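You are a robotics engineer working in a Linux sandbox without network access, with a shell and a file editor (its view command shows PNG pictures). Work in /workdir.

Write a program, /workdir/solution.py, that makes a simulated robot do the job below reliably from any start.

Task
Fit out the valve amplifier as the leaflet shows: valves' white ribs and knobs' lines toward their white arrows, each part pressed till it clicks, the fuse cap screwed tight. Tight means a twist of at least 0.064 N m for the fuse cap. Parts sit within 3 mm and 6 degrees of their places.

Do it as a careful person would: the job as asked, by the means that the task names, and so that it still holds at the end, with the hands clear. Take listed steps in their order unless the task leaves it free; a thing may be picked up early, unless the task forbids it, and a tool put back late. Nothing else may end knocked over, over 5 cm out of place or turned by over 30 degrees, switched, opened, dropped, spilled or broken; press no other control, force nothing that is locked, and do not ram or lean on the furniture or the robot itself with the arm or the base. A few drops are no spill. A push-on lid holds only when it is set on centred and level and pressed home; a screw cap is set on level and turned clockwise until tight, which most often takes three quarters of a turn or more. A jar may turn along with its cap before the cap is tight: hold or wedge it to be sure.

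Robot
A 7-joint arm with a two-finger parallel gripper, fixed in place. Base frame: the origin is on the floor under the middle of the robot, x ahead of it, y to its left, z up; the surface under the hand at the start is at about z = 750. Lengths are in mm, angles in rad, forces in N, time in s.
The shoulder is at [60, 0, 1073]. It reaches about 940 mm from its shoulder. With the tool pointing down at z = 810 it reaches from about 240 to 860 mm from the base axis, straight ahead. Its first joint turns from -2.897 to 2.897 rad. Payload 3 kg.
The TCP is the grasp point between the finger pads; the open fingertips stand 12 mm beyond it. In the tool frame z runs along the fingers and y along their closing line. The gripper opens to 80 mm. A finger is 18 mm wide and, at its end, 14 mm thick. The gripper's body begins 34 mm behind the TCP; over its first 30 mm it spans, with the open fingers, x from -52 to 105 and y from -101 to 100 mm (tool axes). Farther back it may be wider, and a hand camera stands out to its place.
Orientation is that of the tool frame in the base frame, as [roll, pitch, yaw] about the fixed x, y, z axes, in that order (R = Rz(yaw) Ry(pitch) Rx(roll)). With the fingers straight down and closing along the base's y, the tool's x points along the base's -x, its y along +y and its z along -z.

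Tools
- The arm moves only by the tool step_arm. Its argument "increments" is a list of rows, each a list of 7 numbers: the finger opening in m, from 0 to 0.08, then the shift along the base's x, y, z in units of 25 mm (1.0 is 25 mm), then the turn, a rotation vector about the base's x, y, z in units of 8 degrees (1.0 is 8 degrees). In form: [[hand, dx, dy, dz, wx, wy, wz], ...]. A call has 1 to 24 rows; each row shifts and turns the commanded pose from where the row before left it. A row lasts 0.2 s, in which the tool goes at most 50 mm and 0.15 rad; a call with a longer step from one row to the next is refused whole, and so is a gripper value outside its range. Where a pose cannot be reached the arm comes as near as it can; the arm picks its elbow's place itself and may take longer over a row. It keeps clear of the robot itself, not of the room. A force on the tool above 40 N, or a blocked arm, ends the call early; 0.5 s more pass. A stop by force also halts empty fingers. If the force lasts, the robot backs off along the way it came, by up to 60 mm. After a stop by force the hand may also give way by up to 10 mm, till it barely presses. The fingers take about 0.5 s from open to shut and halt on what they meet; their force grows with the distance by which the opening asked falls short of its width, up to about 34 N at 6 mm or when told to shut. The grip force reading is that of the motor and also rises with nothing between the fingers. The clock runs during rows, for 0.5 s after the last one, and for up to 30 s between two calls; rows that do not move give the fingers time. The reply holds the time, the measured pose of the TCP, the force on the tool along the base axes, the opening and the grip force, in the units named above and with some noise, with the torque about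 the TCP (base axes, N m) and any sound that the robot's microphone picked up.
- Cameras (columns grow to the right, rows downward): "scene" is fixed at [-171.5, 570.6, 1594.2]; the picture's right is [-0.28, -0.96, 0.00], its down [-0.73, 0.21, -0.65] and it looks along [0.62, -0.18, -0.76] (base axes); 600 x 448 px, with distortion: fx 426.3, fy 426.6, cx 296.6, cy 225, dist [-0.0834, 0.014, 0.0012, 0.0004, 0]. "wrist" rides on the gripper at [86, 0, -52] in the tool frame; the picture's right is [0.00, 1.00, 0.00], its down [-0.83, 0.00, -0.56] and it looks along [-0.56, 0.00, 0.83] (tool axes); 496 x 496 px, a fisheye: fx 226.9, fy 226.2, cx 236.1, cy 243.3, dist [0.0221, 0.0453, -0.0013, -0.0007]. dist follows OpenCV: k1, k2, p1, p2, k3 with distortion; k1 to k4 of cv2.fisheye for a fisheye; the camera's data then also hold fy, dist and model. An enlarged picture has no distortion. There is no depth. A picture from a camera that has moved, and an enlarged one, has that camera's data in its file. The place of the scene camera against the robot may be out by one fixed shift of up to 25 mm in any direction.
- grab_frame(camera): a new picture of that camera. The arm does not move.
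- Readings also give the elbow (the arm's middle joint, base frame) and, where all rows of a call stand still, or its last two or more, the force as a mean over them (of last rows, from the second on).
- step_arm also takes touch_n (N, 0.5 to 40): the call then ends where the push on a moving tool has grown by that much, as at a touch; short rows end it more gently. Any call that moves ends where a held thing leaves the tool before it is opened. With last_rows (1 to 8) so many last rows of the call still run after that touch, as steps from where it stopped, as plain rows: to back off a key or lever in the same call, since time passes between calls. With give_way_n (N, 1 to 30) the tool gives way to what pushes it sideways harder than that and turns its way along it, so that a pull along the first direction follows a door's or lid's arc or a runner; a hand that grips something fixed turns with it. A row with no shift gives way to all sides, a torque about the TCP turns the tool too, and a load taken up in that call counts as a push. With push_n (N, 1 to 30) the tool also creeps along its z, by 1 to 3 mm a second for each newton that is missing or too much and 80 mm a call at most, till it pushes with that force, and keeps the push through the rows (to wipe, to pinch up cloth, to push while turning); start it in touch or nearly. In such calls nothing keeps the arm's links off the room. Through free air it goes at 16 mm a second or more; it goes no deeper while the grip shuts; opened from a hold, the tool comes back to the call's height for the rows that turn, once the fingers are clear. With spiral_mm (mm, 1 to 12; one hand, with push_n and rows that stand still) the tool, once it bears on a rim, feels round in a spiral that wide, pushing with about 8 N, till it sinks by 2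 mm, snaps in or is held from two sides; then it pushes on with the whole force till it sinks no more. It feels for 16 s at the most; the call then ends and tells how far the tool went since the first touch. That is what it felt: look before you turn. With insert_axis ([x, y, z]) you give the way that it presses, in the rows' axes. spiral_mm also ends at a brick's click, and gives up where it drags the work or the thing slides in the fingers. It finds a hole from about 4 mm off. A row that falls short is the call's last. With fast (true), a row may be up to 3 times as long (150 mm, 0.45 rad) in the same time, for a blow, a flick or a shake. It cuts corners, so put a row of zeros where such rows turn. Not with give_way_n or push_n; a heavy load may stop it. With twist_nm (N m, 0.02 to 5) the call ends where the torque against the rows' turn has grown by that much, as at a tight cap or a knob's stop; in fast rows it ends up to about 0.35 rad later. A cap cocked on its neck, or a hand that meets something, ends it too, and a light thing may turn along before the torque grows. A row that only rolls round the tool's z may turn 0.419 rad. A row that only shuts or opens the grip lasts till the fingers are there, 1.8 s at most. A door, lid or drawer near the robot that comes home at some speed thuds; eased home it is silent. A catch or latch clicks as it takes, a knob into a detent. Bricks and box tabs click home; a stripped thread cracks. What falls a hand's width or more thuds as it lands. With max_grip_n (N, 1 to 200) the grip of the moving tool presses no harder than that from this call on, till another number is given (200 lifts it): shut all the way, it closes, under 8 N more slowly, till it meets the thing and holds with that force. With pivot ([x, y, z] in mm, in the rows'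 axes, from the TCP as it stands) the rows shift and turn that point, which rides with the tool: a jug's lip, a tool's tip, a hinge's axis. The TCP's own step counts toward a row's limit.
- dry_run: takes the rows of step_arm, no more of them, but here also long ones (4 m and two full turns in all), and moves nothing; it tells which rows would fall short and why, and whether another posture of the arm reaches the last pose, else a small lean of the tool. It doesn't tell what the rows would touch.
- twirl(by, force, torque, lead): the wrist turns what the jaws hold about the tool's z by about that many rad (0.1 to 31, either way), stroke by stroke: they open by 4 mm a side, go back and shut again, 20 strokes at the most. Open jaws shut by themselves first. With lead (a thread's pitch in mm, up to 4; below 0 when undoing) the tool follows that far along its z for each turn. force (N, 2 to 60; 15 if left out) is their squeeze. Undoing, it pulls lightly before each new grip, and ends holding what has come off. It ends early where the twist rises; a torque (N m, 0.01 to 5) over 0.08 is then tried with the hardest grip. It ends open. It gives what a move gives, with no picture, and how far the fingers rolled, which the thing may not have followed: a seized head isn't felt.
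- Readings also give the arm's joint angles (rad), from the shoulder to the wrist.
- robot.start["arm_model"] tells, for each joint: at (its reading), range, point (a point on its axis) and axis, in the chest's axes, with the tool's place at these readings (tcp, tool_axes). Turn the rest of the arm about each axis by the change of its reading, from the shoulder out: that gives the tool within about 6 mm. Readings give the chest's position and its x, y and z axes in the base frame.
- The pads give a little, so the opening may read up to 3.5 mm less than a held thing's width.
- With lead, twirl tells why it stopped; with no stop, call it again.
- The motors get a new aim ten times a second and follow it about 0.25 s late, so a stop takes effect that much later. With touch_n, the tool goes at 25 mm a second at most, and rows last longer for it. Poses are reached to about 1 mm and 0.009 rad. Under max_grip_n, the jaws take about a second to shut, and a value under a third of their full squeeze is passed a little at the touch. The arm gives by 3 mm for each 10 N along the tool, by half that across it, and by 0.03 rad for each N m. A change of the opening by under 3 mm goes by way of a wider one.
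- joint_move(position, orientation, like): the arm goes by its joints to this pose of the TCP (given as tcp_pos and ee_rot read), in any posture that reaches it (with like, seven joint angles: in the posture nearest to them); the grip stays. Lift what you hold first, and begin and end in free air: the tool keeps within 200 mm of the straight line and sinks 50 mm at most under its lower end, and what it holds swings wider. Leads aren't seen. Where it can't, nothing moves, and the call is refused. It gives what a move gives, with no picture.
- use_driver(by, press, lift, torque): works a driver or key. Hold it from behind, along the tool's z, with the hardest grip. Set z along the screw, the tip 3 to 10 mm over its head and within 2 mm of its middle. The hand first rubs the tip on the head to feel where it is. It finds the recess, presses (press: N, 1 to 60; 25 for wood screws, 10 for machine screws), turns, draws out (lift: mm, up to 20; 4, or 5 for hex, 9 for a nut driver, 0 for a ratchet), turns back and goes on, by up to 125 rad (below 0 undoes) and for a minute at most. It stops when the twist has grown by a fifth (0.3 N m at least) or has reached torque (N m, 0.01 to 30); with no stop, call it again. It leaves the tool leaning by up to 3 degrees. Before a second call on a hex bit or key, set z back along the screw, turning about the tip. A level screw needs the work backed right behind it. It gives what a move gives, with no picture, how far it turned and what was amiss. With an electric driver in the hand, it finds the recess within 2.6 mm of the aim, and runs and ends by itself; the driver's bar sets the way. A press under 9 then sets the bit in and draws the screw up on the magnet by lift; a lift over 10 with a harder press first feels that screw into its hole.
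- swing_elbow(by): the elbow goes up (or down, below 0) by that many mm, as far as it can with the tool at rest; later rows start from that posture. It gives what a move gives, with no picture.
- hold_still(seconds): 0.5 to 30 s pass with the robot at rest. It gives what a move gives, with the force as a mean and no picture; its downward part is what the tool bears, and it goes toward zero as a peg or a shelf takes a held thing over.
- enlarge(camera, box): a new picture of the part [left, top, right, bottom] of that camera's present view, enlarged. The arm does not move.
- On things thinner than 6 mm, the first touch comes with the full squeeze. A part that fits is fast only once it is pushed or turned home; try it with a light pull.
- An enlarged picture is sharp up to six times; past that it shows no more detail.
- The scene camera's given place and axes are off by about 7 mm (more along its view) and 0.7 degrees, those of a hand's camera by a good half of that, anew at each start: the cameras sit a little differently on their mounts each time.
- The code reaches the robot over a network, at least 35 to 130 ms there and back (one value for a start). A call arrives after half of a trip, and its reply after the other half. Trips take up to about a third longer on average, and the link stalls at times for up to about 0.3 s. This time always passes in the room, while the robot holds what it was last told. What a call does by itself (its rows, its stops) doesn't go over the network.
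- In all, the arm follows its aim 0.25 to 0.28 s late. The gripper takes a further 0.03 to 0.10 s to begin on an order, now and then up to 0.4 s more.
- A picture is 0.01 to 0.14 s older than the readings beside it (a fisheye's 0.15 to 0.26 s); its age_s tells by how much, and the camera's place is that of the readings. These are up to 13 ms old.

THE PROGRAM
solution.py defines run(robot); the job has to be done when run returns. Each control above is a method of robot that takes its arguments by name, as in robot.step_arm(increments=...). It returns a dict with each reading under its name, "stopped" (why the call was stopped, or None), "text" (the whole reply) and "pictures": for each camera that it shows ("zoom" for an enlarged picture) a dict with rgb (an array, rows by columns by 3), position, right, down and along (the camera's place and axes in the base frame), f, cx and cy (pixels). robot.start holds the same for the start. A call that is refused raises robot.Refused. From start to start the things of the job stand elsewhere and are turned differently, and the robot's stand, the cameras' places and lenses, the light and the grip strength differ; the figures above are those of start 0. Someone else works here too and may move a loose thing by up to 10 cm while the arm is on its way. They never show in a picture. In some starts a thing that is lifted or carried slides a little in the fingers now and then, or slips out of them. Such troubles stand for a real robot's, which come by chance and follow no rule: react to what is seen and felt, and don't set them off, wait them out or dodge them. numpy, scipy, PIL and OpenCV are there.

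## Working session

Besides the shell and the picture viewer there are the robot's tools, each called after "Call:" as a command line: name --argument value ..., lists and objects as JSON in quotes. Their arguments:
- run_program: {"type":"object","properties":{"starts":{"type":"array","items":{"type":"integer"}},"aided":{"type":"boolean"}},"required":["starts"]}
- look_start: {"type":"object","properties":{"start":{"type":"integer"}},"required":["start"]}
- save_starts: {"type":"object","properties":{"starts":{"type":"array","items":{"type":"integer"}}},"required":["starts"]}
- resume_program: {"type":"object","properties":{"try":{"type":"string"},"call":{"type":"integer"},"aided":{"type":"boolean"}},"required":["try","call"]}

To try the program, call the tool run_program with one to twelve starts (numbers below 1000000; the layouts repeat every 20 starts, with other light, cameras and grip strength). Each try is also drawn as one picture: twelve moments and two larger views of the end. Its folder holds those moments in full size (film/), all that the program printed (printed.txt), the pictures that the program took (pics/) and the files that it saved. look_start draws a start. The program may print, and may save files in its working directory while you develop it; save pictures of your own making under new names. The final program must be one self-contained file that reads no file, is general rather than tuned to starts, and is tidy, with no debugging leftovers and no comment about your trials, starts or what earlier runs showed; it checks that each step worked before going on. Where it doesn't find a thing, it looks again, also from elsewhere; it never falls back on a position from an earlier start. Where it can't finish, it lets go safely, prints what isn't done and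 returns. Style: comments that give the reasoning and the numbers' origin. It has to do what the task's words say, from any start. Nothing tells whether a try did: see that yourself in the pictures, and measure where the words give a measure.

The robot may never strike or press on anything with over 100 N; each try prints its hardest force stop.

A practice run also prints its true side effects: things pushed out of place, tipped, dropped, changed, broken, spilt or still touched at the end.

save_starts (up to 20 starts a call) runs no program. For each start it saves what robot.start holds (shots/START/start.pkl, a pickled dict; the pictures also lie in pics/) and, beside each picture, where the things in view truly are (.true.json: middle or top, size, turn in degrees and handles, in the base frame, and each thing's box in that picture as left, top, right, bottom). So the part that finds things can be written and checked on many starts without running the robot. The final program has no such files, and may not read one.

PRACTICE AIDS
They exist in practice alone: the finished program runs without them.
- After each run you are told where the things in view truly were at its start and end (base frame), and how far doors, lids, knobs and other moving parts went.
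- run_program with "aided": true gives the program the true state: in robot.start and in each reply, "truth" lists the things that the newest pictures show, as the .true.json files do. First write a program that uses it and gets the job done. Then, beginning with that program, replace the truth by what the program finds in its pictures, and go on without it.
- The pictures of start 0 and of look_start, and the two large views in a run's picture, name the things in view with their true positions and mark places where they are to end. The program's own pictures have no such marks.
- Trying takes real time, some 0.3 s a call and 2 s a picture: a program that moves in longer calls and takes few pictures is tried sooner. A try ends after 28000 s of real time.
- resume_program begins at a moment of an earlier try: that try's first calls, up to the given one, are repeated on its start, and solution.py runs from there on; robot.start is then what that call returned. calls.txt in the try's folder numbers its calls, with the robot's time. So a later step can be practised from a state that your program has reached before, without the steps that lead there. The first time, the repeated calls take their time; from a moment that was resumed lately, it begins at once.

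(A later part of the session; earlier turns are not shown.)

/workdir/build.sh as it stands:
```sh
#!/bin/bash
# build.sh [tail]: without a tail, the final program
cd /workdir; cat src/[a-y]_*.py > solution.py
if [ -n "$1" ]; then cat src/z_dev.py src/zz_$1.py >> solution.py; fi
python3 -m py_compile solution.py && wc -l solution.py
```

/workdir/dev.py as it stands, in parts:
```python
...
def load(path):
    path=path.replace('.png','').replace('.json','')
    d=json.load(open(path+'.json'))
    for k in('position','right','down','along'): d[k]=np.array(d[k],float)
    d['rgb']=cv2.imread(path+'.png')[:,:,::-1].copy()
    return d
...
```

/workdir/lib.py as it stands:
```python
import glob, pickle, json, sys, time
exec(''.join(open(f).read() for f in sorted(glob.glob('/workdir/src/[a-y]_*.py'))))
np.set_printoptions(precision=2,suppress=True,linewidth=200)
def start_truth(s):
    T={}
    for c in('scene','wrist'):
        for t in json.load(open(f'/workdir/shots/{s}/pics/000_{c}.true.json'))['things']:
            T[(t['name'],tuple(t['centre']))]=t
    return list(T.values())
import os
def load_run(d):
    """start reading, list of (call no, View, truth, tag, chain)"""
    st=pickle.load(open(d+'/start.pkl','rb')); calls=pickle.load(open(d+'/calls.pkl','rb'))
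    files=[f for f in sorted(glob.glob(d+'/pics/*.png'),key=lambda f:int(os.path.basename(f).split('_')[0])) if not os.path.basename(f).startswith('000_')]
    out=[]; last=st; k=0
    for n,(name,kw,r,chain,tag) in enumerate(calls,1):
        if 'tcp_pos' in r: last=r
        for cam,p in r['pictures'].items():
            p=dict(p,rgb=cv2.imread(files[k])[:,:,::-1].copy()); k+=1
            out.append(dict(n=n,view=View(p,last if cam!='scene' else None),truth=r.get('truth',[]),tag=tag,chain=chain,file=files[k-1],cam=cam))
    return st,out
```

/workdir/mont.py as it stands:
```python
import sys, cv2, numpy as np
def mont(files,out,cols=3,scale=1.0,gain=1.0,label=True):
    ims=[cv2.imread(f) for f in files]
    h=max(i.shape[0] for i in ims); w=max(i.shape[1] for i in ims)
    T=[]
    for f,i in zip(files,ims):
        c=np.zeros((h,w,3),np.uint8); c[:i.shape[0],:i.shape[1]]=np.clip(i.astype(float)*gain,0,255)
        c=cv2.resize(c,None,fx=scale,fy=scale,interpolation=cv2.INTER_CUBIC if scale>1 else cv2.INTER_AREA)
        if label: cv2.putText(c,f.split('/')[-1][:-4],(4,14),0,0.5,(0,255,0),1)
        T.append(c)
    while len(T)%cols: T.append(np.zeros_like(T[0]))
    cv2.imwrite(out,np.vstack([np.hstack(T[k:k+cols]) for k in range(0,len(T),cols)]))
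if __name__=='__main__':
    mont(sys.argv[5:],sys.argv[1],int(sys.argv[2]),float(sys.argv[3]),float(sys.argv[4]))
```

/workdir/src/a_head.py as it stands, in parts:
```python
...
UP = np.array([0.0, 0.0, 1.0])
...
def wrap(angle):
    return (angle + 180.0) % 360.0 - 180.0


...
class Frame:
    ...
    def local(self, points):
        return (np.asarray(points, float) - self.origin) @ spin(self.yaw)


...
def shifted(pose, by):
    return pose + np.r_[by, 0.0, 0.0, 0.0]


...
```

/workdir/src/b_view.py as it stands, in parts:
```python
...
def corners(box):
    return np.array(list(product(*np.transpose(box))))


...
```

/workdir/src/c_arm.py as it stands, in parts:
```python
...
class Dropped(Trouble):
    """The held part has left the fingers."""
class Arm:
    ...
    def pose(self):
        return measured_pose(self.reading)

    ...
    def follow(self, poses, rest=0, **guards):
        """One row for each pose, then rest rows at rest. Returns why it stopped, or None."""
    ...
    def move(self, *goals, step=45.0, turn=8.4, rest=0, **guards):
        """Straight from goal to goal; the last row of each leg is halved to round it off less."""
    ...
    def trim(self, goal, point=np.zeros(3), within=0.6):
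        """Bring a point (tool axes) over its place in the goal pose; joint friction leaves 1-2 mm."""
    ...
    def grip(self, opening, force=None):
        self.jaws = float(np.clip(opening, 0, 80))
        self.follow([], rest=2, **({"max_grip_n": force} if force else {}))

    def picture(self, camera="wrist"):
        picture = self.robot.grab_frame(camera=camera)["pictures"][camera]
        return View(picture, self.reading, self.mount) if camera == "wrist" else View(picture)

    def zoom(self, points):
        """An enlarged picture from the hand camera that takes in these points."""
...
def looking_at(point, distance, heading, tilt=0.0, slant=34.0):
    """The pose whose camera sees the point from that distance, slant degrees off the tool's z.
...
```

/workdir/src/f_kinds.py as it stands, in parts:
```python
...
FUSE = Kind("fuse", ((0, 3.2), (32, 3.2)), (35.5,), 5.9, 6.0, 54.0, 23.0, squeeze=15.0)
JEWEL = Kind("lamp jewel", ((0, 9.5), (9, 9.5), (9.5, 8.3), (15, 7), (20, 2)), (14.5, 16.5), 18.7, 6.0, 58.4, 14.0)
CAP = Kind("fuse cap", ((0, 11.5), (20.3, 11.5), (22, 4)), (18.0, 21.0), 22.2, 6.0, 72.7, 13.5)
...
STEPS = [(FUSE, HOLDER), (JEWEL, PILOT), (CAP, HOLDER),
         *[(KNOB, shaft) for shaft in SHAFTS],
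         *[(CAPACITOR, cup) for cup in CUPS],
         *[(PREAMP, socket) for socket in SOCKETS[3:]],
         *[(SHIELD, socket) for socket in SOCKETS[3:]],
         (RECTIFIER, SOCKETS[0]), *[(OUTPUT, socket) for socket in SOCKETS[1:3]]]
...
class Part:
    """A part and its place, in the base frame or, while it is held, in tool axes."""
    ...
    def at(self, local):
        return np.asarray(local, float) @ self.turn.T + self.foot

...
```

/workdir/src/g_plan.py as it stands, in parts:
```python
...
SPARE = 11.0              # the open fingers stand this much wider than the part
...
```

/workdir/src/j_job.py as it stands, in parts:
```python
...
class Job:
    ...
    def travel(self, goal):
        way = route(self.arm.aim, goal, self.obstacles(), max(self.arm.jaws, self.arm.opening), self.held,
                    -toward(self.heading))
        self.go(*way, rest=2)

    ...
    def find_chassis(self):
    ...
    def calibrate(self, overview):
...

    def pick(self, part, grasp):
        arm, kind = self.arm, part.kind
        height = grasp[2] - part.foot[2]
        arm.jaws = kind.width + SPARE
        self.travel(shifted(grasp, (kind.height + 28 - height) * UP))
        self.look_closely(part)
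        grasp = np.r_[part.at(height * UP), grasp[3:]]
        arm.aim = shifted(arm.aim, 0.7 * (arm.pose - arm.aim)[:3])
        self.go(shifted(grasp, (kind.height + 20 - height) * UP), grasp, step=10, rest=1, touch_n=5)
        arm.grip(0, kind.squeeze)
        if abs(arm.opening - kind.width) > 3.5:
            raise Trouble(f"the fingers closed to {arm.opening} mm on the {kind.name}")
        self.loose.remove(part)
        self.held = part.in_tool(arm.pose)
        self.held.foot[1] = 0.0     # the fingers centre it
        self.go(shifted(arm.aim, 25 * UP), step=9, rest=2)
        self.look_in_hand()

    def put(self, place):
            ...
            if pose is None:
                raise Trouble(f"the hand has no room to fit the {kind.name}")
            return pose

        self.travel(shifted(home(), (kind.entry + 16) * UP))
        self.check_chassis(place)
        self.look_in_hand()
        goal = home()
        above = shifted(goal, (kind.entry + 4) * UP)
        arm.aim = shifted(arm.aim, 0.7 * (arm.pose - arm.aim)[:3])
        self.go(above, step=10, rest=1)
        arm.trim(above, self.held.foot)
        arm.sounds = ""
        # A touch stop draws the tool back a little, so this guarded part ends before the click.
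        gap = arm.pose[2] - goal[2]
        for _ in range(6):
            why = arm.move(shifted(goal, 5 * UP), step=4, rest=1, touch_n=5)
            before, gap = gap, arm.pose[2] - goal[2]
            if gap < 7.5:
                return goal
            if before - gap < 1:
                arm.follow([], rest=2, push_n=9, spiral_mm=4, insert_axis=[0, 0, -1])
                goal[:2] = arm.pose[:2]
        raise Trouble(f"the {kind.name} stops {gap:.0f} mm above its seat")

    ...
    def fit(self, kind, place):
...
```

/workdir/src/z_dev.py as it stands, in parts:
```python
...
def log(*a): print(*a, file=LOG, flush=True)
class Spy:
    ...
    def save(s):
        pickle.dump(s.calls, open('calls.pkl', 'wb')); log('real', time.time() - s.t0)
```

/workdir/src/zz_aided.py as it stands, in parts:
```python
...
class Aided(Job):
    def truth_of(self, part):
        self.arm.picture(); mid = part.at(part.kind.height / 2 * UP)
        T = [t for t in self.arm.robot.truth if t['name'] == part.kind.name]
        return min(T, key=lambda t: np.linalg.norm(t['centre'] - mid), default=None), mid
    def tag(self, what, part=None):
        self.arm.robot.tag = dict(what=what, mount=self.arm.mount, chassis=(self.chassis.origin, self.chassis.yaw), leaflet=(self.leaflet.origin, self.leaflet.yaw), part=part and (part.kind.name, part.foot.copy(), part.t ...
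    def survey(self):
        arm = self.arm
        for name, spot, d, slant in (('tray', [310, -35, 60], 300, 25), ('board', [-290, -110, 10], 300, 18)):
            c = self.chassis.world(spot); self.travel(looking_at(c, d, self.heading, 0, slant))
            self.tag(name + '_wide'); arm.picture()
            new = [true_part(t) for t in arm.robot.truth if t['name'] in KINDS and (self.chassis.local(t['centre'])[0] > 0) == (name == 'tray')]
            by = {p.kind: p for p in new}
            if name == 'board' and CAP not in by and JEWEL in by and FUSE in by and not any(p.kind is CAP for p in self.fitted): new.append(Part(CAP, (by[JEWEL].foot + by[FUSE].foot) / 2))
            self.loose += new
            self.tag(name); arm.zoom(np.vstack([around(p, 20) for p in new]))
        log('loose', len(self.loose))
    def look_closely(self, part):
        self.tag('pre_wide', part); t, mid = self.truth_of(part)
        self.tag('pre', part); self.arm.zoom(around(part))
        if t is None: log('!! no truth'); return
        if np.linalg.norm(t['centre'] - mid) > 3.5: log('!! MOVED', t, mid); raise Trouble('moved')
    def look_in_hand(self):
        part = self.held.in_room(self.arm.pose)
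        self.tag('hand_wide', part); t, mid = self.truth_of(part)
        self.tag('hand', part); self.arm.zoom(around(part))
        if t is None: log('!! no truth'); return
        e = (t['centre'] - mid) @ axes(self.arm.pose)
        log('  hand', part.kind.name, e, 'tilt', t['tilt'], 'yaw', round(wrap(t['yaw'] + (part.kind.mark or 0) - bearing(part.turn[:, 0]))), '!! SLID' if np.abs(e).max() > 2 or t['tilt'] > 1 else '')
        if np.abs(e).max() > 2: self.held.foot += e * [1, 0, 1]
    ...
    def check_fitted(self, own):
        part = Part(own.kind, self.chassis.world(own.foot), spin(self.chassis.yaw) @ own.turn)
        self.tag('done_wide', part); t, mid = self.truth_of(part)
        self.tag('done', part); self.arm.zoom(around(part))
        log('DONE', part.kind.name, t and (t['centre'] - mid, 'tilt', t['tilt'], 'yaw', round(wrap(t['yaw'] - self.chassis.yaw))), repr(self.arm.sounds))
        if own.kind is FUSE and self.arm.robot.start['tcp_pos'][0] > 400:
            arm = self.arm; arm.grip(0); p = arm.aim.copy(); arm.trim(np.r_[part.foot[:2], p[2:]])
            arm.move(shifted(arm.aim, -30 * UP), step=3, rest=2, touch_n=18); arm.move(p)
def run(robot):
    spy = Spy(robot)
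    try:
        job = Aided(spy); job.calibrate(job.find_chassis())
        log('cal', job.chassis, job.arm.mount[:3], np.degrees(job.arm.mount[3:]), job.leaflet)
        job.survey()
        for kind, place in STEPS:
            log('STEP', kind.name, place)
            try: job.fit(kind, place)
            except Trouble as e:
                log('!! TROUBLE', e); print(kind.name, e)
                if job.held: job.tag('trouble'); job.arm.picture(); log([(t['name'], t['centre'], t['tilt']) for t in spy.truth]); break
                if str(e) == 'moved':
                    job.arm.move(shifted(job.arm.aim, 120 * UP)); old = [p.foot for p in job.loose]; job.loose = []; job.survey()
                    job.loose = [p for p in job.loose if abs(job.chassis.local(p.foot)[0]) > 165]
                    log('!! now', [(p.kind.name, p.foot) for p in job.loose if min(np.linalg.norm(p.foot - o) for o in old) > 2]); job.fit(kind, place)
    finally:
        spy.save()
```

```bash
cd /workdir && sed -n '/STEP fuse /,/STEP pointer/p' runs/021_start40/x.txt | cut -c1-190 | head -130
```

```text
STEP fuse (-136.0, -61.0)
19 34.4 move<go<travel 10 [313.3 464.7 816.3  45.3   0.1  -0.1] F [ 0.3  0.2 -0.2] o 17.1 
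22 36.3 move<go<pick 4 [313.  465.  791.1  45.3   0.1  -0.1] F [-0.1 -0.2 -0.1] o 17.1 
23 37.6 grip<pick<fit 2 [313.  465.  791.2  45.3   0.1  -0.1] F [ 0.1 -0.1  0. ] o 5.3 
24 39.2 move<go<pick 5 [313.2 464.9 816.7  45.3   0.1  -0.1] F [ 0.3  0.  -0.1] o 5.3 
  hand fuse [ 0.07  0.27 -0.5 ] tilt 0 yaw 0 
27 41.9 move<go<travel 10 [461.4 469.4 877.7  45.3   0.1  -0.1] F [0.1 0.1 0. ] o 5.3 
  chassis 16 [-0.37  0.53  0.  ] -0.05 0.02
  hand fuse [-0.14 -0.65 -0.5 ] tilt 0 yaw 0 
31 43.2 move<go<put 3 [461.2 468.  866.9  45.3   0.1  -0.1] F [0.5 0.3 0.4] o 5.3 
32 44.2 move<trim<put 2 [459.9 468.9 865.7  45.3   0.1  -0.1] F [0.3 0.5 0.7] o 5.3 
33 45.1 move<trim<put 2 [460.9 469.  866.8  45.3   0.1  -0.1] F [-0.2 -0.7  0.7] o 5.3 
34 47.1 move<put<fit 7 [461.1 467.7 844.6  45.3   0.1  -0.1] F [ 0.6 -0.4 -0.3] o 5.3 
35 48.7 move<go<push 5 [461.5 468.1 840.3  45.3   0.1   0. ] F [-1.3 -1.5  6.2] o 5.3 
36 49.8 move<go<let_go 3 [461.5 468.1 840.3  45.3   0.1   0. ] F [-1.1 -1.1  4.6] o 5.3 
37 51.4 grip<let_go<fit 2 [461.5 468.  840.2  45.3  -0.   -0.1] F [0.2 0.1 0.2] o 16.6 
38 52.8 move<go<let_go 4 [461.2 467.7 859.7  45.3   0.1  -0.1] F [ 0.1 -0.   0.1] o 16.6 
DONE fuse (array([ 1.03, -0.61,  0.02]), 'tilt', 0, 'yaw', 2) ''
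STEP lamp jewel (-88.0, -61.0)
41 55.9 move<go<travel 12 [229.6 543.9 804.3  45.3   0.1  -0.1] F [ 0.1  0.2 -0.3] o 29.5 
44 58.1 move<go<pick 5 [230.7 544.5 770.1  45.3   0.1  -0.1] F [ 1.  -0.2  0.8] o 29.5 
45 59.3 grip<pick<fit 2 [230.7 544.  770.   45.3   0.1  -0.1] F [ 0.  -0.2  0.1] o 19.2 
46 60.9 move<go<pick 5 [230.3 543.2 795.3  45.3   0.1  -0.1] F [ 0.4  0.2 -0. ] o 19.1 
  hand lamp jewel [-0.14  0.09 -0.7 ] tilt 0 yaw -2 
49 64.4 move<go<travel 14 [495.9 434.6 852.1  74.9  -0.   -0.3] F [ 0.3  0.2 -0.5] o 19.1 
  chassis 16 [-0.15  0.54  0.  ] -0.11 0.05
  hand lamp jewel [ 0.06 -0.21  0.1 ] tilt 0 yaw -2 
53 65.8 move<go<put 3 [495.5 435.6 840.5  75.4  -0.   -0.3] F [ 0.  -0.6  0.6] o 19.1 
54 67.3 move<put<fit 5 [495.3 435.7 827.1  75.4  -0.   -0.3] F [-0.5 -0.3 -0.4] o 19.1 
55 69.3 move<go<push 7 [495.5 435.5 821.8  75.5   0.1  -0.3] F [-4.2 -5.2 14.7] o 18.9 ['heard: snap']
56 70.7 move<go<let_go 4 [495.6 435.5 821.8  75.5  -0.   -0.2] F [-0.4 -4.   3.4] o 18.9 
57 72.3 grip<let_go<fit 2 [495.5 435.4 821.7  75.5  -0.   -0.3] F [0.1 0.2 0.3] o 30.0 
58 73.6 move<go<let_go 4 [494.8 435.8 850.4  75.5  -0.   -0.3] F [-0.2 -0.   0.5] o 30.0 
DONE lamp jewel (array([-0.03,  0.21, -0.38]), 'tilt', 0, 'yaw', 30) 'heard: snap'
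STEP fuse cap (-136.0, -61.0)
61 76.3 move<go<travel 10 [271.3 505.  805.3  45.2  -0.2   0.1] F [ 0.   0.6 -0.7] o 33.0 
!! no truth
64 78.4 move<go<pick 5 [271.6 504.4 774.1  45.2  -0.2   0. ] F [-0.5 -0.3 -0.5] o 33.0 
65 79.6 grip<pick<fit 2 [271.6 504.4 774.2  45.2  -0.2   0.1] F [-0.  -0.   0.2] o 21.9 
66 81.2 move<go<pick 5 [271.5 504.1 799.5  45.2  -0.2   0.1] F [ 0.2  0.2 -0.1] o 21.9 
!! no truth
69 84.2 move<go<travel 11 [461.3 467.1 869.8  45.2  -0.2   0.1] F [ 0.1  0.1 -0.1] o 21.9 
  chassis 16 [-1.52 -1.02  0.  ] 0.17 0.11
!! no truth
73 85.6 move<go<put 3 [461.2 468.7 859.1  45.2  -0.2   0.1] F [0.4 0.5 0.1] o 21.9 
74 87.2 move<put<fit 5 [461.  468.9 846.8  45.2  -0.2   0.1] F [ 1.5 -0.2 -0.1] o 21.9 
75 88.7 move<go<push 5 [461.3 468.5 841.5  45.2  -0.2   0.1] F [ 0.3 -1.5  2.6] o 21.9 
76 90.1 move<go<push 4 [461.3 468.5 841.5  45.2  -0.2   0.1] F [-1.6 -4.5  5.1] o 21.9 
77 91.3 screw<fit 3 [461.3 468.5 841.5  35.4  -0.1   0.1] F [-0.9 -4.1  3.5] o 21.9 
78 92.9 grip<screw<fit 2 [461.3 468.5 841.5  35.4  -0.1   0.1] F [-0.2 -0.2  0. ] o 33.7 
79 95.3 move<go<screw 9 [460.5 469.5 841.  140.1  -0.1   0.1] F [ 0.   0.9 -0.7] o 33.7 
80 96.3 move<trim<screw 2 [460.5 468.5 840.2 140.   -0.1   0.1] F [0.  0.8 0.4] o 33.7 
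81 97.6 grip<screw<fit 2 [460.7 468.8 840.3 140.   -0.1   0. ] F [0.2 0.2 0.2] o 21.8 
82 99.8 screw<fit 8 [461.8 468.9 840.   34.8   0.    0.4] F [ 2.2 -0.7  3.4] o 21.8 
83 100.8 grip<screw<fit 2 [460.7 468.8 836.8  35.3  -0.3  -0.1] F [ 0.  -0.2  0.6] o 33.3 
84 103.2 move<go<screw 9 [460.2 468.1 839.1 140.6  -0.3  -0.4] F [-0.6 -0.9  0.4] o 33.3 
85 104.5 grip<screw<fit 2 [460.6 468.6 839.2 140.5  -0.3  -0.4] F [ 1.6  1.  -0.2] o 22.5 
86 106.8 screw<fit 8 [461.4 468.4 838.8  35.3   0.1  -0.6] F [ 2.3 -0.1  4.1] o 22.5 
87 108.3 grip<screw<fit 2 [461.5 468.4 838.8  35.4  -0.   -0.7] F [ 0.  -0.1  0. ] o 33.5 
88 110.7 move<go<screw 9 [459.2 467.9 839.3 140.2  -0.    0.1] F [ 0.1  0.2 -0.4] o 33.5 
89 111.7 move<trim<screw 2 [460.1 469.1 839.6 140.1  -0.    0.1] F [ 0.5  0.5 -0.6] o 33.5 
90 113.0 grip<screw<fit 2 [460.1 469.  839.6 140.1  -0.    0.1] F [-0.2 -0.   0. ] o 21.6 
91 115.2 screw<fit 8 [462.  469.  839.   35.1  -0.    0.2] F [2.8 1.4 0.1] o 21.6 
92 116.4 grip<screw<fit 2 [460.8 469.1 839.   35.3  -0.    0.2] F [ 0.7  0.  -0.1] o 33.5 
93 118.7 move<go<screw 9 [460.4 469.  839.1 140.6  -0.3   0.1] F [-0.1  0.5  1.1] o 33.5 
94 120.1 grip<screw<fit 2 [460.3 468.5 839.2 140.3  -0.3   0.2] F [-0.2  0.   0.1] o 22.4 
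95 122.3 screw<fit 8 [461.9 468.6 838.9  35.1  -0.2   0.2] F [ 3.  -0.2  0.3] o 22.3 
96 123.2 grip<screw<fit 2 [460.7 468.7 838.9  35.4  -0.2   0.3] F [ 0.4 -0.1  0.2] o 32.9 
97 125.6 move<go<screw 9 [461.1 468.7 838.5 140.3  -0.2   0.1] F [ 0.1 -0.1 -0.3] o 32.9 
98 127.3 grip<screw<fit 2 [460.8 468.5 838.6 140.2  -0.3   0.2] F [-0.5 -1.3  0.5] o 22.2 
99 129.5 screw<fit 8 [461.2 468.5 838.2  35.1  -0.3   0.2] F [ 0.6 -3.  -0.1] o 22.2 
100 130.7 grip<screw<fit 2 [460.3 468.3 839.4  35.4  -0.2   0.2] F [-0.  -0.4 -0.2] o 33.5 
101 133.0 move<go<screw 9 [460.3 469.3 839.  140.5  -0.3   0.2] F [-0.9  0.4  0.2] o 33.5 
102 134.4 grip<screw<fit 2 [460.  468.8 838.9 140.5  -0.3   0.3] F [-1.7 -1.1  0.4] o 21.4 
103 136.6 screw<fit 8 [462.1 468.7 838.4  34.9  -0.2   0.4] F [3.2 1.  0.1] o 21.4 
104 137.7 grip<screw<fit 2 [461.  468.8 838.6  35.4  -0.2   0.4] F [ 0.4  0.2 -0.1] o 33.8 
105 140.1 move<go<screw 9 [460.4 469.  838.  140.4  -0.2   0.4] F [-0.6  0.2 -1.5] o 33.8 
106 142.0 grip<screw<fit 2 [460.1 468.8 838.1 140.4  -0.2   0.3] F [-0.4 -0.3 -0.1] o 22.0 
107 144.1 screw<fit 8 [461.8 468.7 837.4  35.1  -0.1   0.4] F [3.4 1.2 0.2] o 22.0 
108 145.3 grip<screw<fit 2 [460.8 468.5 838.8  35.5  -0.    0.4] F [ 0.7  0.3 -0.2] o 32.9 
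109 147.7 move<go<screw 9 [460.4 468.8 837.9 140.2  -0.3   0.3] F [ 0.2 -0.1  0.1] o 32.9 
110 148.8 grip<screw<fit 2 [460.1 468.7 837.9 140.2  -0.3   0.2] F [-0.5 -0.6 -0.2] o 22.4 
111 151.0 screw<fit 8 [461.9 468.7 837.6  35.   -0.2   0.3] F [ 4.   1.5 -0.1] o 22.4 
112 152.6 grip<screw<fit 2 [461.9 468.7 837.6  34.8  -0.2   0.3] F [ 0.3  0.2 -0.3] o 33.8 
113 154.9 move<go<screw 9 [460.2 468.8 838.1 140.4  -0.3   0.3] F [ 0.  -0.1  0.4] o 33.8 
114 156.3 grip<screw<fit 2 [460.  468.7 838.1 140.4  -0.3   0.4] F [-2.  -0.8  0.7] o 21.8 
115 158.4 screw<fit 8 [461.6 468.6 837.7  35.2  -0.3   0.4] F [ 2.8  0.1 -0.2] o 21.8 
116 159.4 grip<screw<fit 2 [460.6 468.7 837.7  35.1  -0.3   0.4] F [ 0.6  0.3 -0.2] o 33.3 
117 161.8 move<go<screw 9 [461.2 469.2 837.7 140.4  -0.2   0.1] F [-0.3 -0.3 -0.3] o 33.3 
118 163.1 grip<screw<fit 2 [460.6 468.6 837.2 140.4  -0.2   0.3] F [-1.4 -1.2  0.3] o 22.0 
119 165.3 screw<fit 8 [461.7 468.4 837.   35.   -0.1   0.3] F [ 3.3  0.3 -0.2] o 21.9 
120 166.5 grip<screw<fit 2 [460.5 468.4 836.9  35.5  -0.1   0.3] F [ 0.8  0.2 -0.1] o 33.2 
121 168.8 move<go<screw 9 [460.5 468.4 837.2 140.5  -0.1   0.1] F [-0.1  0.2 -0.4] o 33.2 
122 170.2 grip<screw<fit 2 [460.4 468.5 837.2 140.4  -0.1   0.1] F [ 0.2  0.2 -0.1] o 22.1 
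123 171.3 screw<fit 8 [460.5 468.7 837.2 115.   -0.    0. ] F [-0.4  0.8  0.3] o 22.0 ['stopped in row 3: the torque grew by the amount asked; the commanded pose is now the measu']
124 172.3 screw<fit 6 [460.8 468.4 837.2 102.6  -0.    0. ] F [-0.1 -0.5 -0.9] o 21.8 ['stopped in row 3: the torque grew by the amount asked; the commanded pose is now the measu']
125 173.3 screw<fit 6 [460.9 468.4 837.3  80.8   0.1  -0. ] F [-1.2 -0.5  0. ] o 22.2 ['stopped in row 3: the torque grew by the amount asked; the commanded pose is now the measu']
126 174.5 screw<fit 5 [461.  468.4 837.3  52.3   0.2  -0. ] F [-2.   1.  -0.2] o 22.2 ['stopped in row 4: the torque grew by the amount asked; the commanded pose is now the measu']
127 175.6 screw<fit 3 [461.4 468.6 837.2  36.9   0.1   0. ] F [ 1.9 -1.3  0.1] o 22.0 ['stopped in row 3: the torque grew by the amount asked; the commanded pose is now the measu']
128 176.7 grip<screw<fit 2 [461.2 468.7 837.1  37.1   0.1  -0. ] F [0.2 0.  0.1] o 33.0 
129 179.1 move<go<screw 9 [461.3 468.7 837.3 140.6  -0.   -0.2] F [ 0.9 -1.  -1. ] o 33.0 
130 180.5 grip<screw<fit 2 [460.8 468.1 837.2 140.6  -0.1  -0. ] F [-0.4 -2.1  0.1] o 21.7 
131 181.3 screw<fit 8 [460.7 468.1 837.3 135.2   0.1   0.1] F [-5.1  1.2  0.5] o 22.2 ['stopped in row 2: the torque grew by the amount asked; the commanded pose is now the measu']
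132 182.5 grip<let_go<fit 2 [460.7 468.1 837.3 135.1   0.1   0.1] F [ 0.  -0.1 -0.2] o 33.1 
133 183.9 move<go<let_go 4 [460.9 467.4 864.8 135.1   0.1   0.1] F [ 0.1  0.1 -0. ] o 33.1 
DONE fuse cap None ''
STEP pointer knob (-34.0, -61.0)
```

```bash
cd /workdir && python3 - <<'E'
import pickle,numpy as np
for s in (40,52,56):
    c=pickle.load(open(f'runs/021_start{s}/calls.pkl','rb'))
    print(s, pickle.load(open(f'runs/021_start{s}/start.pkl','rb'))['tcp_pos'])
    L=[(i+1,x) for i,x in enumerate(c) if x[3][0]=='screw']
    for i,x in L[-8:]:
        r=x[2]; print(i,r['t'],np.round(np.degrees(r['ee_rot'][2])),r['wrist_torque'],r['gripper_force'],r['opening'],(r['stopped'] or '')[:60])
E
sed -n '/STEP pointer knob (-34/,/STEP pointer knob (74/p' runs/021_start52/x.txt | cut -c1-190; sed -n '/STEP pointer knob (74/,/STEP pointer knob (128/p' runs/021_start40/x.txt | cut -c1-190; sed -n '/STEP fuse (/,/STEP lamp/p' runs/021_start56/x.txt | cut -c1-190 | tail -8
```

```text
40 [243.3, 375.3, 1079.1]
115 158.4 -145.0 [0.15, 0.07, -0.01] 25.7 21.8 
119 165.3 -145.0 [-0.01, -0.05, 0.0] 25.3 21.9 
123 171.3 -65.0 [0.06, -0.01, 0.01] 24.9 22.0 stopped in row 3: the torque grew by the amount asked; the c
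124 172.3 -77.0 [0.01, -0.02, 0.03] 23.9 21.8 stopped in row 3: the torque grew by the amount asked; the c
125 173.3 -99.0 [0.01, -0.03, 0.06] 25.6 22.2 stopped in row 3: the torque grew by the amount asked; the c
126 174.5 -128.0 [-0.04, -0.06, 0.06] 24.3 22.2 stopped in row 4: the torque grew by the amount asked; the c
127 175.6 -143.0 [-0.03, -0.02, -0.05] 24.8 22.0 stopped in row 3: the torque grew by the amount asked; the c
131 181.3 -45.0 [-0.03, 0.02, 0.08] 27.0 22.2 stopped in row 2: the torque grew by the amount asked; the c
52 [430.8, -93.7, 1078.2]
118 164.5 -114.0 [0.02, 0.05, 0.04] 26.5 21.9 stopped in row 3: the torque grew by the amount asked; the c
119 165.5 -131.0 [-0.02, -0.01, 0.08] 26.2 21.9 stopped in row 3: the torque grew by the amount asked; the c
120 166.5 -145.0 [-0.03, -0.02, 0.05] 27.0 22.1 stopped in row 3: the torque grew by the amount asked; the c
121 167.6 -166.0 [0.0, 0.02, 0.09] 26.8 21.5 stopped in row 3: the torque grew by the amount asked; the c
122 168.7 171.0 [0.01, 0.01, 0.08] 26.9 22.5 stopped in row 3: the torque grew by the amount asked; the c
123 169.9 142.0 [-0.03, 0.07, 0.11] 26.5 21.7 stopped in row 4: the torque grew by the amount asked; the c
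124 170.9 127.0 [0.02, 0.02, 0.0] 27.2 21.9 stopped in row 3: the torque grew by the amount asked; the c
128 176.9 -91.0 [0.05, 0.03, 0.05] 27.1 22.1 stopped in row 2: the torque grew by the amount asked; the c
56 [390.6, 126.4, 1085.0]
97 128.5 123.0 [0.04, -0.06, -0.04] 22.3 22.2 
101 136.6 123.0 [-0.16, 0.16, 0.06] 21.9 22.2 
107 146.2 124.0 [-0.01, 0.0, 0.0] 21.6 22.0 
112 153.9 -168.0 [-0.02, 0.02, 0.08] 22.0 21.7 stopped in row 6: the torque grew by the amount asked; the c
113 155.0 173.0 [0.04, -0.02, 0.03] 21.8 22.6 stopped in row 3: the torque grew by the amount asked; the c
114 156.2 147.0 [-0.05, 0.02, 0.01] 21.8 21.7 stopped in row 3: the torque grew by the amount asked; the c
115 157.2 133.0 [-0.05, 0.07, 0.06] 21.8 22.1 stopped in row 3: the torque grew by the amount asked; the c
119 163.3 -94.0 [0.04, -0.03, 0.07] 21.9 22.5 stopped in row 2: the torque grew by the amount asked; the c
STEP pointer knob (-34.0, -61.0)
133 184.0 move<go<travel 11 [280.2 563.1 803.5  75.   -0.3  -0. ] F [-0.2  0.3 -0.2] o 31.1 
136 186.1 move<go<pick 5 [280.9 564.  773.9  75.   -0.3  -0. ] F [-0.6  0.5 -0.2] o 31.1 
137 187.3 grip<pick<fit 2 [281.  564.1 773.8  75.   -0.3  -0. ] F [-0.2 -0.1  0.1] o 19.4 
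138 188.8 move<go<pick 5 [280.6 564.6 797.9  75.   -0.3  -0. ] F [-0.2  0.2 -0.3] o 19.4 
  hand pointer knob [-0.84 -0.27 -0.25] tilt 0 yaw 0 
141 192.6 move<go<travel 14 [486.5 339.  852.4  49.4  -0.6   0.1] F [ 0.5 -0.2 -0.7] o 19.4 
  chassis 8 [-0.47 -1.23  0.  ] 0.17 0.01
  hand pointer knob [-0.07  0.37  0.25] tilt 0 yaw 1 
145 194.0 move<go<put 3 [486.4 338.7 841.1  49.4  -0.6   0.1] F [ 0.3  0.4 -1. ] o 19.4 
146 195.3 move<put<fit 4 [486.  338.6 833.7  49.4  -0.7   0.1] F [0.3 0.6 1.1] o 19.4 ['stopped in row 4: the force on the tool changed by as much as was asked; the commanded pos']
147 196.3 move<put<fit 2 [485.9 338.6 833.6  49.4  -0.7   0.1] F [-0.2  0.7  0.9] o 19.4 ['stopped in row 2: the force on the tool changed by as much as was asked; the commanded pos']
148 199.2 put<fit 2 [484.9 338.1 824.6  49.3  -0.4   0.1] F [-2.2 -0.6  5.4] o 19.4 ['the tool went since the first touch: [-0.9, -0.3, -8.4]', 'heard: snap', 'stopped in row 2: it sank and 
149 200.2 move<put<fit 3 [485.  338.2 825.9  49.4  -0.4   0.1] F [-1.5 -1.6  6.1] o 19.4 ['heard: pop', 'stopped in row 2: the force on the tool changed by as much as was asked; the commande
150 202.0 move<go<push 6 [485.2 338.4 824.6  49.4  -0.2   0.1] F [-6.2 -4.8 21.3] o 19.4 ['heard: snap']
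151 203.3 move<go<let_go 4 [485.2 338.4 824.6  49.3  -0.3   0.1] F [0.6 2.9 0.2] o 19.4 
152 204.5 grip<let_go<fit 2 [485.3 337.2 824.6  49.4  -0.3   0.1] F [ 0.1  0.5 -0.1] o 30.3 
153 205.9 move<go<let_go 4 [485.3 338.8 851.1  49.4  -0.3   0.1] F [-0.   0.3  0.1] o 30.3 
DONE pointer knob (array([-0.93, -0.74,  0.41]), 'tilt', 0, 'yaw', 0) 'heard: snapheard: popheard: snap'
STEP pointer knob (20.0, -61.0)
156 211.0 move<go<travel 13 [311.4 532.8 801.4  14.    0.1  -0.1] F [0.1 0.3 0. ] o 30.3 
159 213.0 move<go<pick 5 [310.3 533.2 775.1  14.    0.1  -0.1] F [-0.8 -0.1 -0.4] o 30.3 
160 214.1 grip<pick<fit 2 [310.3 533.2 775.1  14.    0.1  -0.1] F [ 0.1  0.  -0.1] o 19.6 
161 215.7 move<go<pick 5 [310.2 532.8 799.6  14.    0.1  -0.1] F [-0.1  0.2  0.2] o 19.6 
  hand pointer knob [-0.2   0.03 -0.85] tilt 0 yaw 0 
164 219.5 move<go<travel 15 [525.5 302.4 856.   43.3   0.3  -0.4] F [-0.  -0.2 -0.4] o 19.9 
  chassis 8 [-0.25 -0.23  0.  ] 0.06 0.02
  hand pointer knob [-0.12  0.17 -0.45] tilt 1 yaw 1 
168 220.9 move<go<put 3 [526.4 303.5 841.2  43.3   0.2  -0.4] F [ 0.4  0.3 -0.4] o 19.9 
169 222.2 move<put<fit 4 [526.5 304.9 835.3  43.3   0.3  -0.4] F [-0.7 -1.   1.1] o 19.9 ['stopped in row 4: the force on the tool changed by as much as was asked; the commanded pos']
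170 223.3 move<put<fit 3 [526.5 304.7 835.   43.3   0.3  -0.4] F [-0.9 -0.3  0.8] o 19.9 ['stopped in row 3: the force on the tool changed by as much as was asked; the commanded pos']
171 226.9 put<fit 2 [526.  303.4 825.6  43.3   0.6  -0.3] F [-1.5 -1.3  6.3] o 19.6 ['the tool went since the first touch: [-0.7, -1.2, -8.8]', 'heard: snap', 'stopped in row 2: it sank and 
172 228.0 move<put<fit 3 [525.9 303.4 827.   43.3   0.6  -0.4] F [-1.  -0.6  2.4] o 19.6 ['heard: pop', 'stopped in row 2: the force on the tool changed by as much as was asked; the commande
173 229.8 move<go<push 6 [525.8 303.3 825.5  43.3   0.5  -0.4] F [-6.4 -6.5 18.6] o 19.6 ['heard: snap']
174 231.1 move<go<let_go 4 [525.8 303.2 825.5  43.3   0.4  -0.3] F [-0.8 -0.8  2.7] o 19.6 
175 232.1 grip<let_go<fit 2 [526.5 303.9 824.7  43.3   0.4  -0.3] F [-0.1  0.1  0.2] o 30.3 
176 233.5 move<go<let_go 4 [525.9 303.8 849.4  43.3   0.4  -0.3] F [ 0.3 -0.1  0.2] o 30.3 
DONE pointer knob (array([-0.93,  0.4 ,  0.41]), 'tilt', 0, 'yaw', 0) 'heard: snapheard: popheard: snap'
STEP pointer knob (74.0, -61.0)
STEP pointer knob (74.0, -61.0)
182 243.6 move<go<travel 14 [319.7 526.7 803.2  75.    7.9   0.1] F [ 0.1 -0.1 -0.2] o 30.4 
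185 245.5 move<go<pick 4 [319.8 527.7 777.5  75.    7.9   0.1] F [ 0.3 -0.8  0.7] o 30.4 
186 246.7 grip<pick<fit 2 [320.3 527.9 777.7  75.    8.    0.1] F [ 0.2  0.2 -0.1] o 19.8 
187 248.2 move<go<pick 5 [319.7 527.5 802.1  75.    8.    0.1] F [-0.1 -0.2  0.2] o 19.8 
  hand pointer knob [-0.27  0.51  0.09] tilt 0 yaw 0 
190 251.9 move<go<travel 15 [610.8 321.5 857.1  63.1   8.   -0. ] F [-0.1 -0.1 -0.2] o 19.8 
  chassis 12 [-0.25 -0.74  0.  ] 0.18 0.02
  hand pointer knob [-0.58 -0.41  0.13] tilt 0 yaw 0 
194 253.3 move<go<put 3 [610.5 321.4 846.2  63.1   8.   -0. ] F [-0.1  0.1 -0.6] o 19.8 
195 254.7 move<put<fit 4 [610.5 322.2 838.1  63.1   7.9  -0. ] F [ 0.2 -0.7  1.3] o 19.8 ['stopped in row 4: the force on the tool changed by as much as was asked; the commanded pos']
196 255.7 move<put<fit 2 [610.4 322.2 837.9  63.1   7.9  -0. ] F [-0.9 -0.3 -0.2] o 19.8 ['stopped in row 2: the force on the tool changed by as much as was asked; the commanded pos']
197 259.1 put<fit 2 [610.2 321.  830.   63.1   8.2  -0.2] F [-1.2 -1.3  5.9] o 19.8 ['the tool went since the first touch: [-0.6, -1.2, -7.1]', 'stopped in row 2: it sank and bears again, or
198 260.3 move<put<fit 3 [610.5 321.5 834.1  63.1   8.    0.3] F [ 0.6 -0.4 -0.5] o 19.8 
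199 262.3 move<go<push 7 [610.6 320.9 828.4  63.1   8.1   0.2] F [-5.2 -3.6 13.5] o 19.9 
200 263.8 move<go<push 5 [610.7 321.4 825.9  63.    8.2   0.2] F [-7.7 -3.8 18.8] o 19.9 ['heard: snap']
201 265.2 move<go<let_go 4 [610.5 321.1 825.9  63.    8.2   0.1] F [ 1.3 -0.2  3.2] o 19.9 
202 266.3 grip<let_go<fit 2 [610.4 322.2 823.9  63.    8.2   0.1] F [0.2 0.  0.9] o 31.2 
203 267.7 move<go<let_go 4 [610.4 322.  845.5  63.    8.1   0.1] F [-0.3  0.2  0.5] o 31.2 
DONE pointer knob (array([ 0.02, -0.64, -0.33]), 'tilt', 0, 'yaw', 4) 'heard: snap'
STEP pointer knob (128.0, -61.0)
32 44.6 move<trim<put 2 [427.2 427.3 865.4  48.9  -0.   -0.1] F [ 0.4 -0.1 -0.3] o 5.5 
33 46.5 move<put<fit 7 [427.  427.7 843.7  48.9  -0.   -0.1] F [ 0.2 -1.1 -0.1] o 5.5 
34 48.3 move<go<push 5 [426.9 427.5 840.2  48.9  -0.   -0.1] F [-2.  -2.7  6.6] o 5.4 
35 49.5 move<go<let_go 3 [426.9 427.5 840.2  48.9  -0.   -0.1] F [-0.7 -1.1  2.8] o 5.4 
36 50.6 grip<let_go<fit 2 [426.9 427.5 839.1  48.9  -0.   -0.1] F [-0.  -0.2  0.5] o 16.4 
37 52.0 move<go<let_go 4 [426.9 427.4 859.2  48.9  -0.   -0.1] F [ 0.1 -0.3  0.3] o 16.4 
DONE fuse (array([-1.43,  0.07,  0.14]), 'tilt', 0, 'yaw', 2) ''
STEP lamp jewel (-88.0, -61.0)
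```

```bash
cd /workdir && python3 - <<'E'
from lib import *
import collections
Y=collections.defaultdict(list)
for s in range(20):
    T=start_truth(s)
    ch=[t for t in T if 'chassis' in t['name'] or 'amplifier' in t['name']]
    if s==0: print(sorted({t['name'] for t in T}))
    if not ch: print('no chassis',s); continue
    for t in T:
        if 'valve' in t['name'] and 'shield' not in t['name'] and t is not ch[0] or t['name']=='pointer knob':
            Y[t['name']].append(round(wrap(t['yaw']-ch[0]['yaw'])))
for k,v in Y.items(): print(k,sorted(v))
E
python3 mont.py /tmp/m.png 3 1 1 runs/021_start40/pics/00[7-9]_* runs/021_start40/pics/01[0-2]_* >/dev/null; ls runs/021_start40/pics | head -30
```

```text
['amplifier chassis', 'capacitor', 'fuse', 'lamp jewel', 'output valve', 'pointer knob', 'preamp valve', 'rectifier valve', 'valve shield']
rectifier valve [5, 9, 12, 18, 18, 19, 20, 21, 22, 25, 29, 31, 31, 31, 32, 35, 36, 39, 43, 45]
output valve [-40, -36, -33, -27, -27, -26, -25, -24, -23, -20, -16, -14, -14, -14, -13, -10, -9, -6, -2, 0, 15, 19, 22, 28, 29, 30, 31, 32, 35, 39, 41, 41, 41, 42, 45, 46, 49, 53, 55]
preamp valve [-50, -46, -43, -37, -37, -36, -35, -34, -33, -30, -26, -24, -24, -24, -23, -20, -19, -16, -12, -10, -5, -1, 2, 8, 8, 9, 10, 11, 12, 15, 19, 21, 21, 21, 22, 25, 26, 29, 33, 35]
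pointer knob [-54, -51, -50, -49, -48, -48, -47, -46, -44, -44, -43, -42, -42, -42, -42, -38, -38, -37, -36, -34, -34, -31, -30, -29, -28, -28, -27, -26, -24, -24, -23, -22, -22, -22, -22, -18, -18, -17, -16, -14, 1, 4, 5, 6, 7, 7, 8, 9, 11, 11, 12, 13, 13, 13, 13, 17, 17, 18, 19, 21, 21, 24, 25, 26, 27, 27, 28, 29, 31, 31, 32, 33, 33, 33, 33, 37, 37, 38, 39, 41]
000_scene.json
000_scene.png
000_wrist.json
000_wrist.png
002_wrist.json
002_wrist.png
005_zoom.json
005_zoom.png
007_zoom.json
007_zoom.png
010_zoom.json
010_zoom.png
012_zoom.json
012_zoom.png
015_zoom.json
015_zoom.png
017_wrist.json
017_wrist.png
018_zoom.json
018_zoom.png
021_wrist.json
021_wrist.png
022_zoom.json
022_zoom.png
024_wrist.json
024_wrist.png
025_zoom.json
025_zoom.png
030_wrist.json
030_wrist.pngTraceback (most recent call last):
  File "/workdir/mont.py", line 14, in <module>
    mont(sys.argv[5:],sys.argv[1],int(sys.argv[2]),float(sys.argv[3]),float(sys.argv[4]))
    ~~~~^^^^^^^^^^^^^^^^^^^^^^^^^^^^^^^^^^^^^^^^^^^^^^^^^^^^^^^^^^^^^^^^^^^^^^^^^^^^^^^^^
  File "/workdir/mont.py", line 4, in mont
    h=max(i.shape[0] for i in ims); w=max(i.shape[1] for i in ims)
  File "/workdir/mont.py", line 4, in <genexpr>
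    h=max(i.shape[0] for i in ims); w=max(i.shape[1] for i in ims)
          ^^^^^^^
AttributeError: 'NoneType' object has no attribute 'shape'
```

View /tmp/m.png

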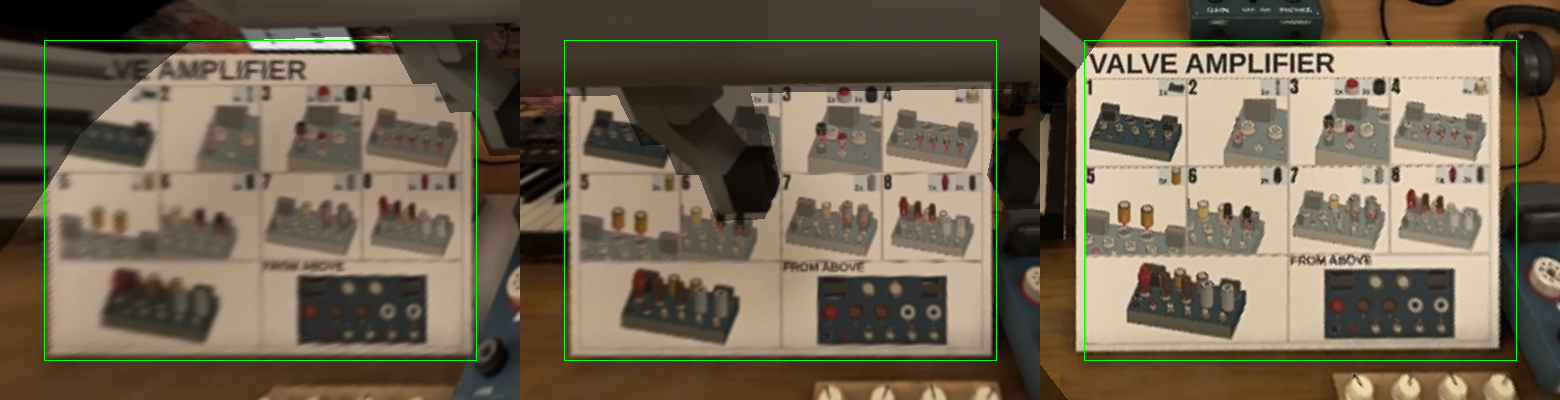

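```bash
cd /workdir && python3 mont.py /tmp/m.png 3 1 1 runs/021_start40/pics/0{17,18,21,22,24,25}_*.png
```

```text
(no output)
```

View /tmp/m.png

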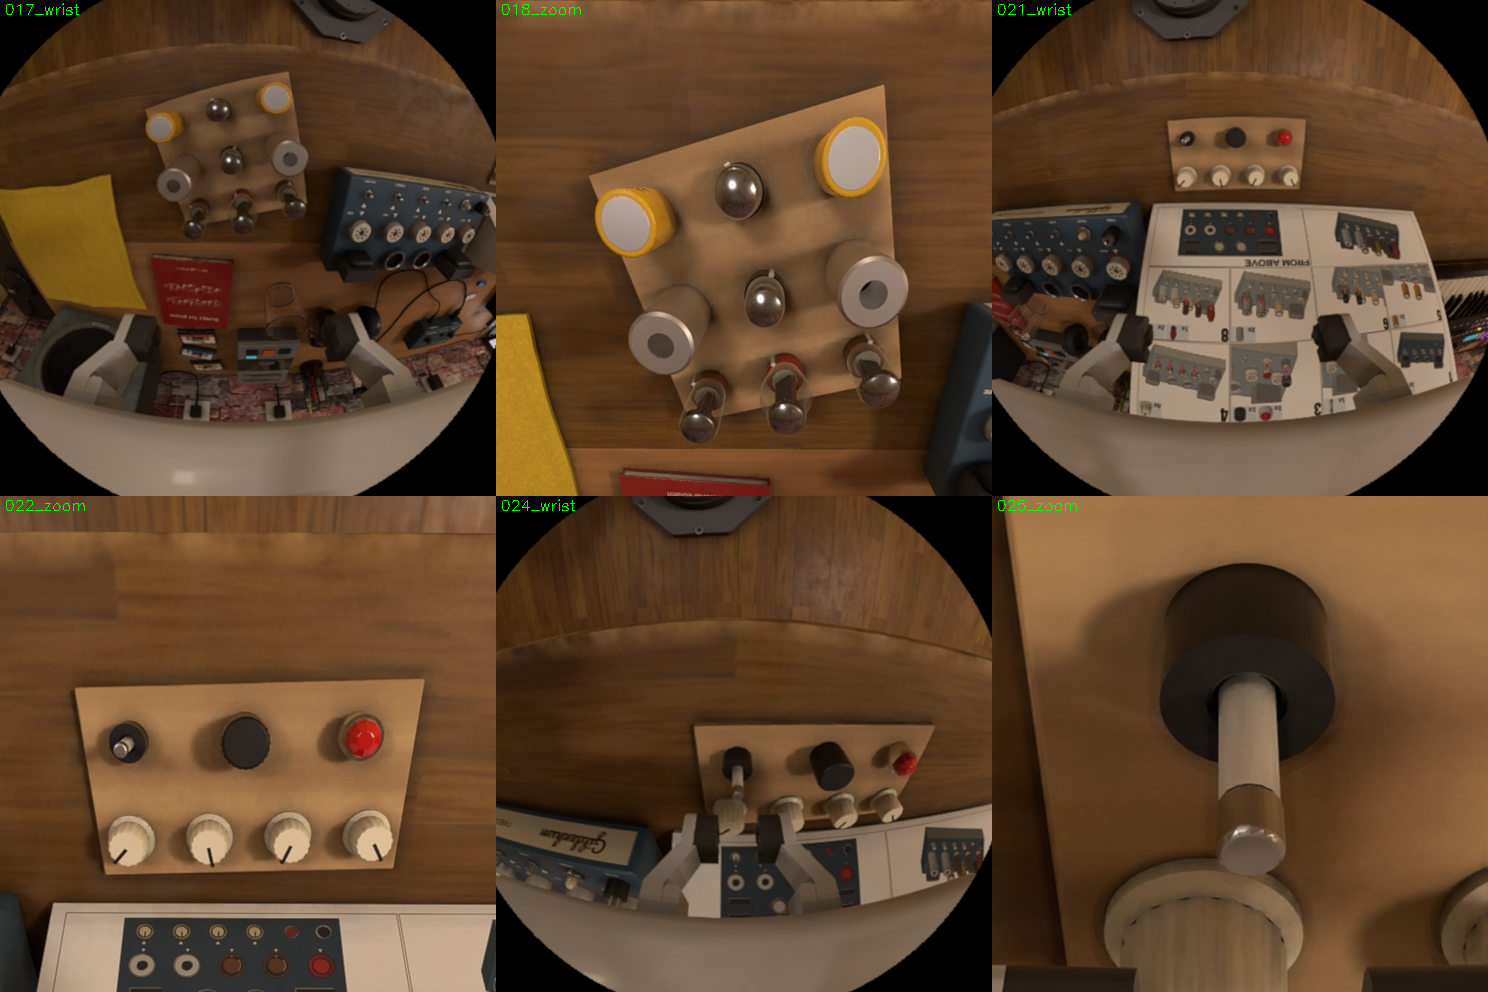

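```bash
cd /workdir && python3 - <<'E'
import re
p='src/j_job.py'; s=open(p).read()
s=s.replace('''        above = shifted(goal, (kind.entry + 4) * UP)''','''        above = shifted(goal, (kind.entry + 2.5) * UP)''')
s=s.replace('''            why = arm.move(shifted(goal, 5 * UP), step=4, rest=1, touch_n=5)
            before, gap = gap, arm.pose[2] - goal[2]
            if gap < 7.5:
                return goal
            if before - gap < 1:
                arm.follow([], rest=2, push_n=9, spiral_mm=4, insert_axis=[0, 0, -1])
                goal[:2] = arm.pose[:2]
''','''            arm.move(shifted(goal, 5 * UP), step=4, rest=1, touch_n=5)
            if gap - (arm.pose[2] - goal[2]) < 1 and gap >= 7.5:
                arm.follow([], rest=2, push_n=9, spiral_mm=4, insert_axis=[0, 0, -1])
                goal[:2] = arm.pose[:2]
            gap = arm.pose[2] - goal[2]
            if gap < 7.5:
                return goal
''')
open(p,'w').write(s)
p='src/zz_aided.py'; s=open(p).read()
s=s.replace("""            if name == 'board' and CAP not in by and JEWEL in by and FUSE in by and not any(p.kind is CAP for p in self.fitted): new.append(Part(CAP, (by[JEWEL].foot + by[FUSE].foot) / 2))
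""","""            if name == 'board' and CAP not in by and not any(p.kind is CAP for p in self.fitted):
                if not hasattr(self, 'cap0'): self.cap0 = Part(CAP, (by[JEWEL].foot + by[FUSE].foot) / 2)
                new.append(self.cap0)
            if not new: continue
""")
s=s.replace("""    def look_closely(self, part):
""","""    def pick(self, part, grasp):
        mid = part.at(part.kind.height / 2 * UP)
        self.travel(looking_at(mid, 220, self.heading, 0, 30))
        self.tag('loc_wide', part); t, mid = self.truth_of(part)
        if t is not None and np.linalg.norm(t['centre'] - mid) > 3.5: log('!! MOVED early', t, mid)
        self.tag('loc', part); self.arm.zoom(mid + corners([(-80, -80, 0), (80, 80, 0)]))
        super().pick(part, grasp)
    def look_closely(self, part):
""")
s=s.replace("""        self.tag('hand_wide', part); t, mid = self.truth_of(part)
""","""        self.tag('hand_wide', part); t, mid = self.truth_of(part)
        if self.arm.opening < part.kind.width - 3.5: log('!! EMPTY', t); raise Dropped('empty')
""")
i=s.index("        if own.kind is FUSE and self.arm.robot.start"); j=s.index("def run(robot)")
s=s[:i]+"""        if own.kind is FUSE and self.arm.robot.start['tcp_pos'][0] > 400:
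            arm = self.arm; arm.grip(0); p = arm.aim.copy(); arm.trim(np.r_[part.foot[:2], p[2:]])
            arm.move(shifted(arm.aim, -30 * UP), step=3, rest=2, touch_n=18); arm.move(p)
"""+"""def run(robot):
    spy = Spy(robot)
    try:
        job = Aided(spy); job.calibrate(job.find_chassis()); arm = job.arm
        log('cal', job.chassis, job.arm.mount[:3], np.degrees(job.arm.mount[3:]), job.leaflet)
        job.survey()
        for kind, place in STEPS:
            for attempt in range(3):
                log('STEP', kind.name, place)
                try: job.fit(kind, place); break
                except Trouble as e:
                    log('!! TROUBLE', e); print(kind.name, str(e)[:60])
                    job.tag('trouble'); arm.picture(); log('!! truth', [(t['name'], t['centre'], t['tilt']) for t in spy.truth if t['name'] == kind.name])
                    if job.held and arm.opening > kind.width - 3.5: return
                    job.held = None; arm.grip(kind.width + SPARE)
                    arm.move(shifted(arm.aim, 130 * UP), rest=2); job.tag('trouble'); arm.picture(); arm.picture('scene')
                    log('!! truth', [(t['name'], t['centre'], t['tilt']) for t in spy.truth if t['name'] == kind.name])
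                    old = [p.foot for p in job.loose]; job.loose = []; job.survey()
                    job.loose = [p for p in job.loose if abs(job.chassis.local(p.foot)[0]) > 165]
                    log('!! now', [(p.kind.name, p.foot) for p in job.loose if min([9] + [np.linalg.norm(p.foot - o) for o in old]) > 2])
                    if any(t['tilt'] > 20 for t in spy.truth if t['name'] == kind.name): break
    except Trouble as e:
        log('!! END', e)
    finally:
        spy.save()
"""
open(p,'w').write(s)
E
./build.sh aided
```

```text
1067 solution.py
```

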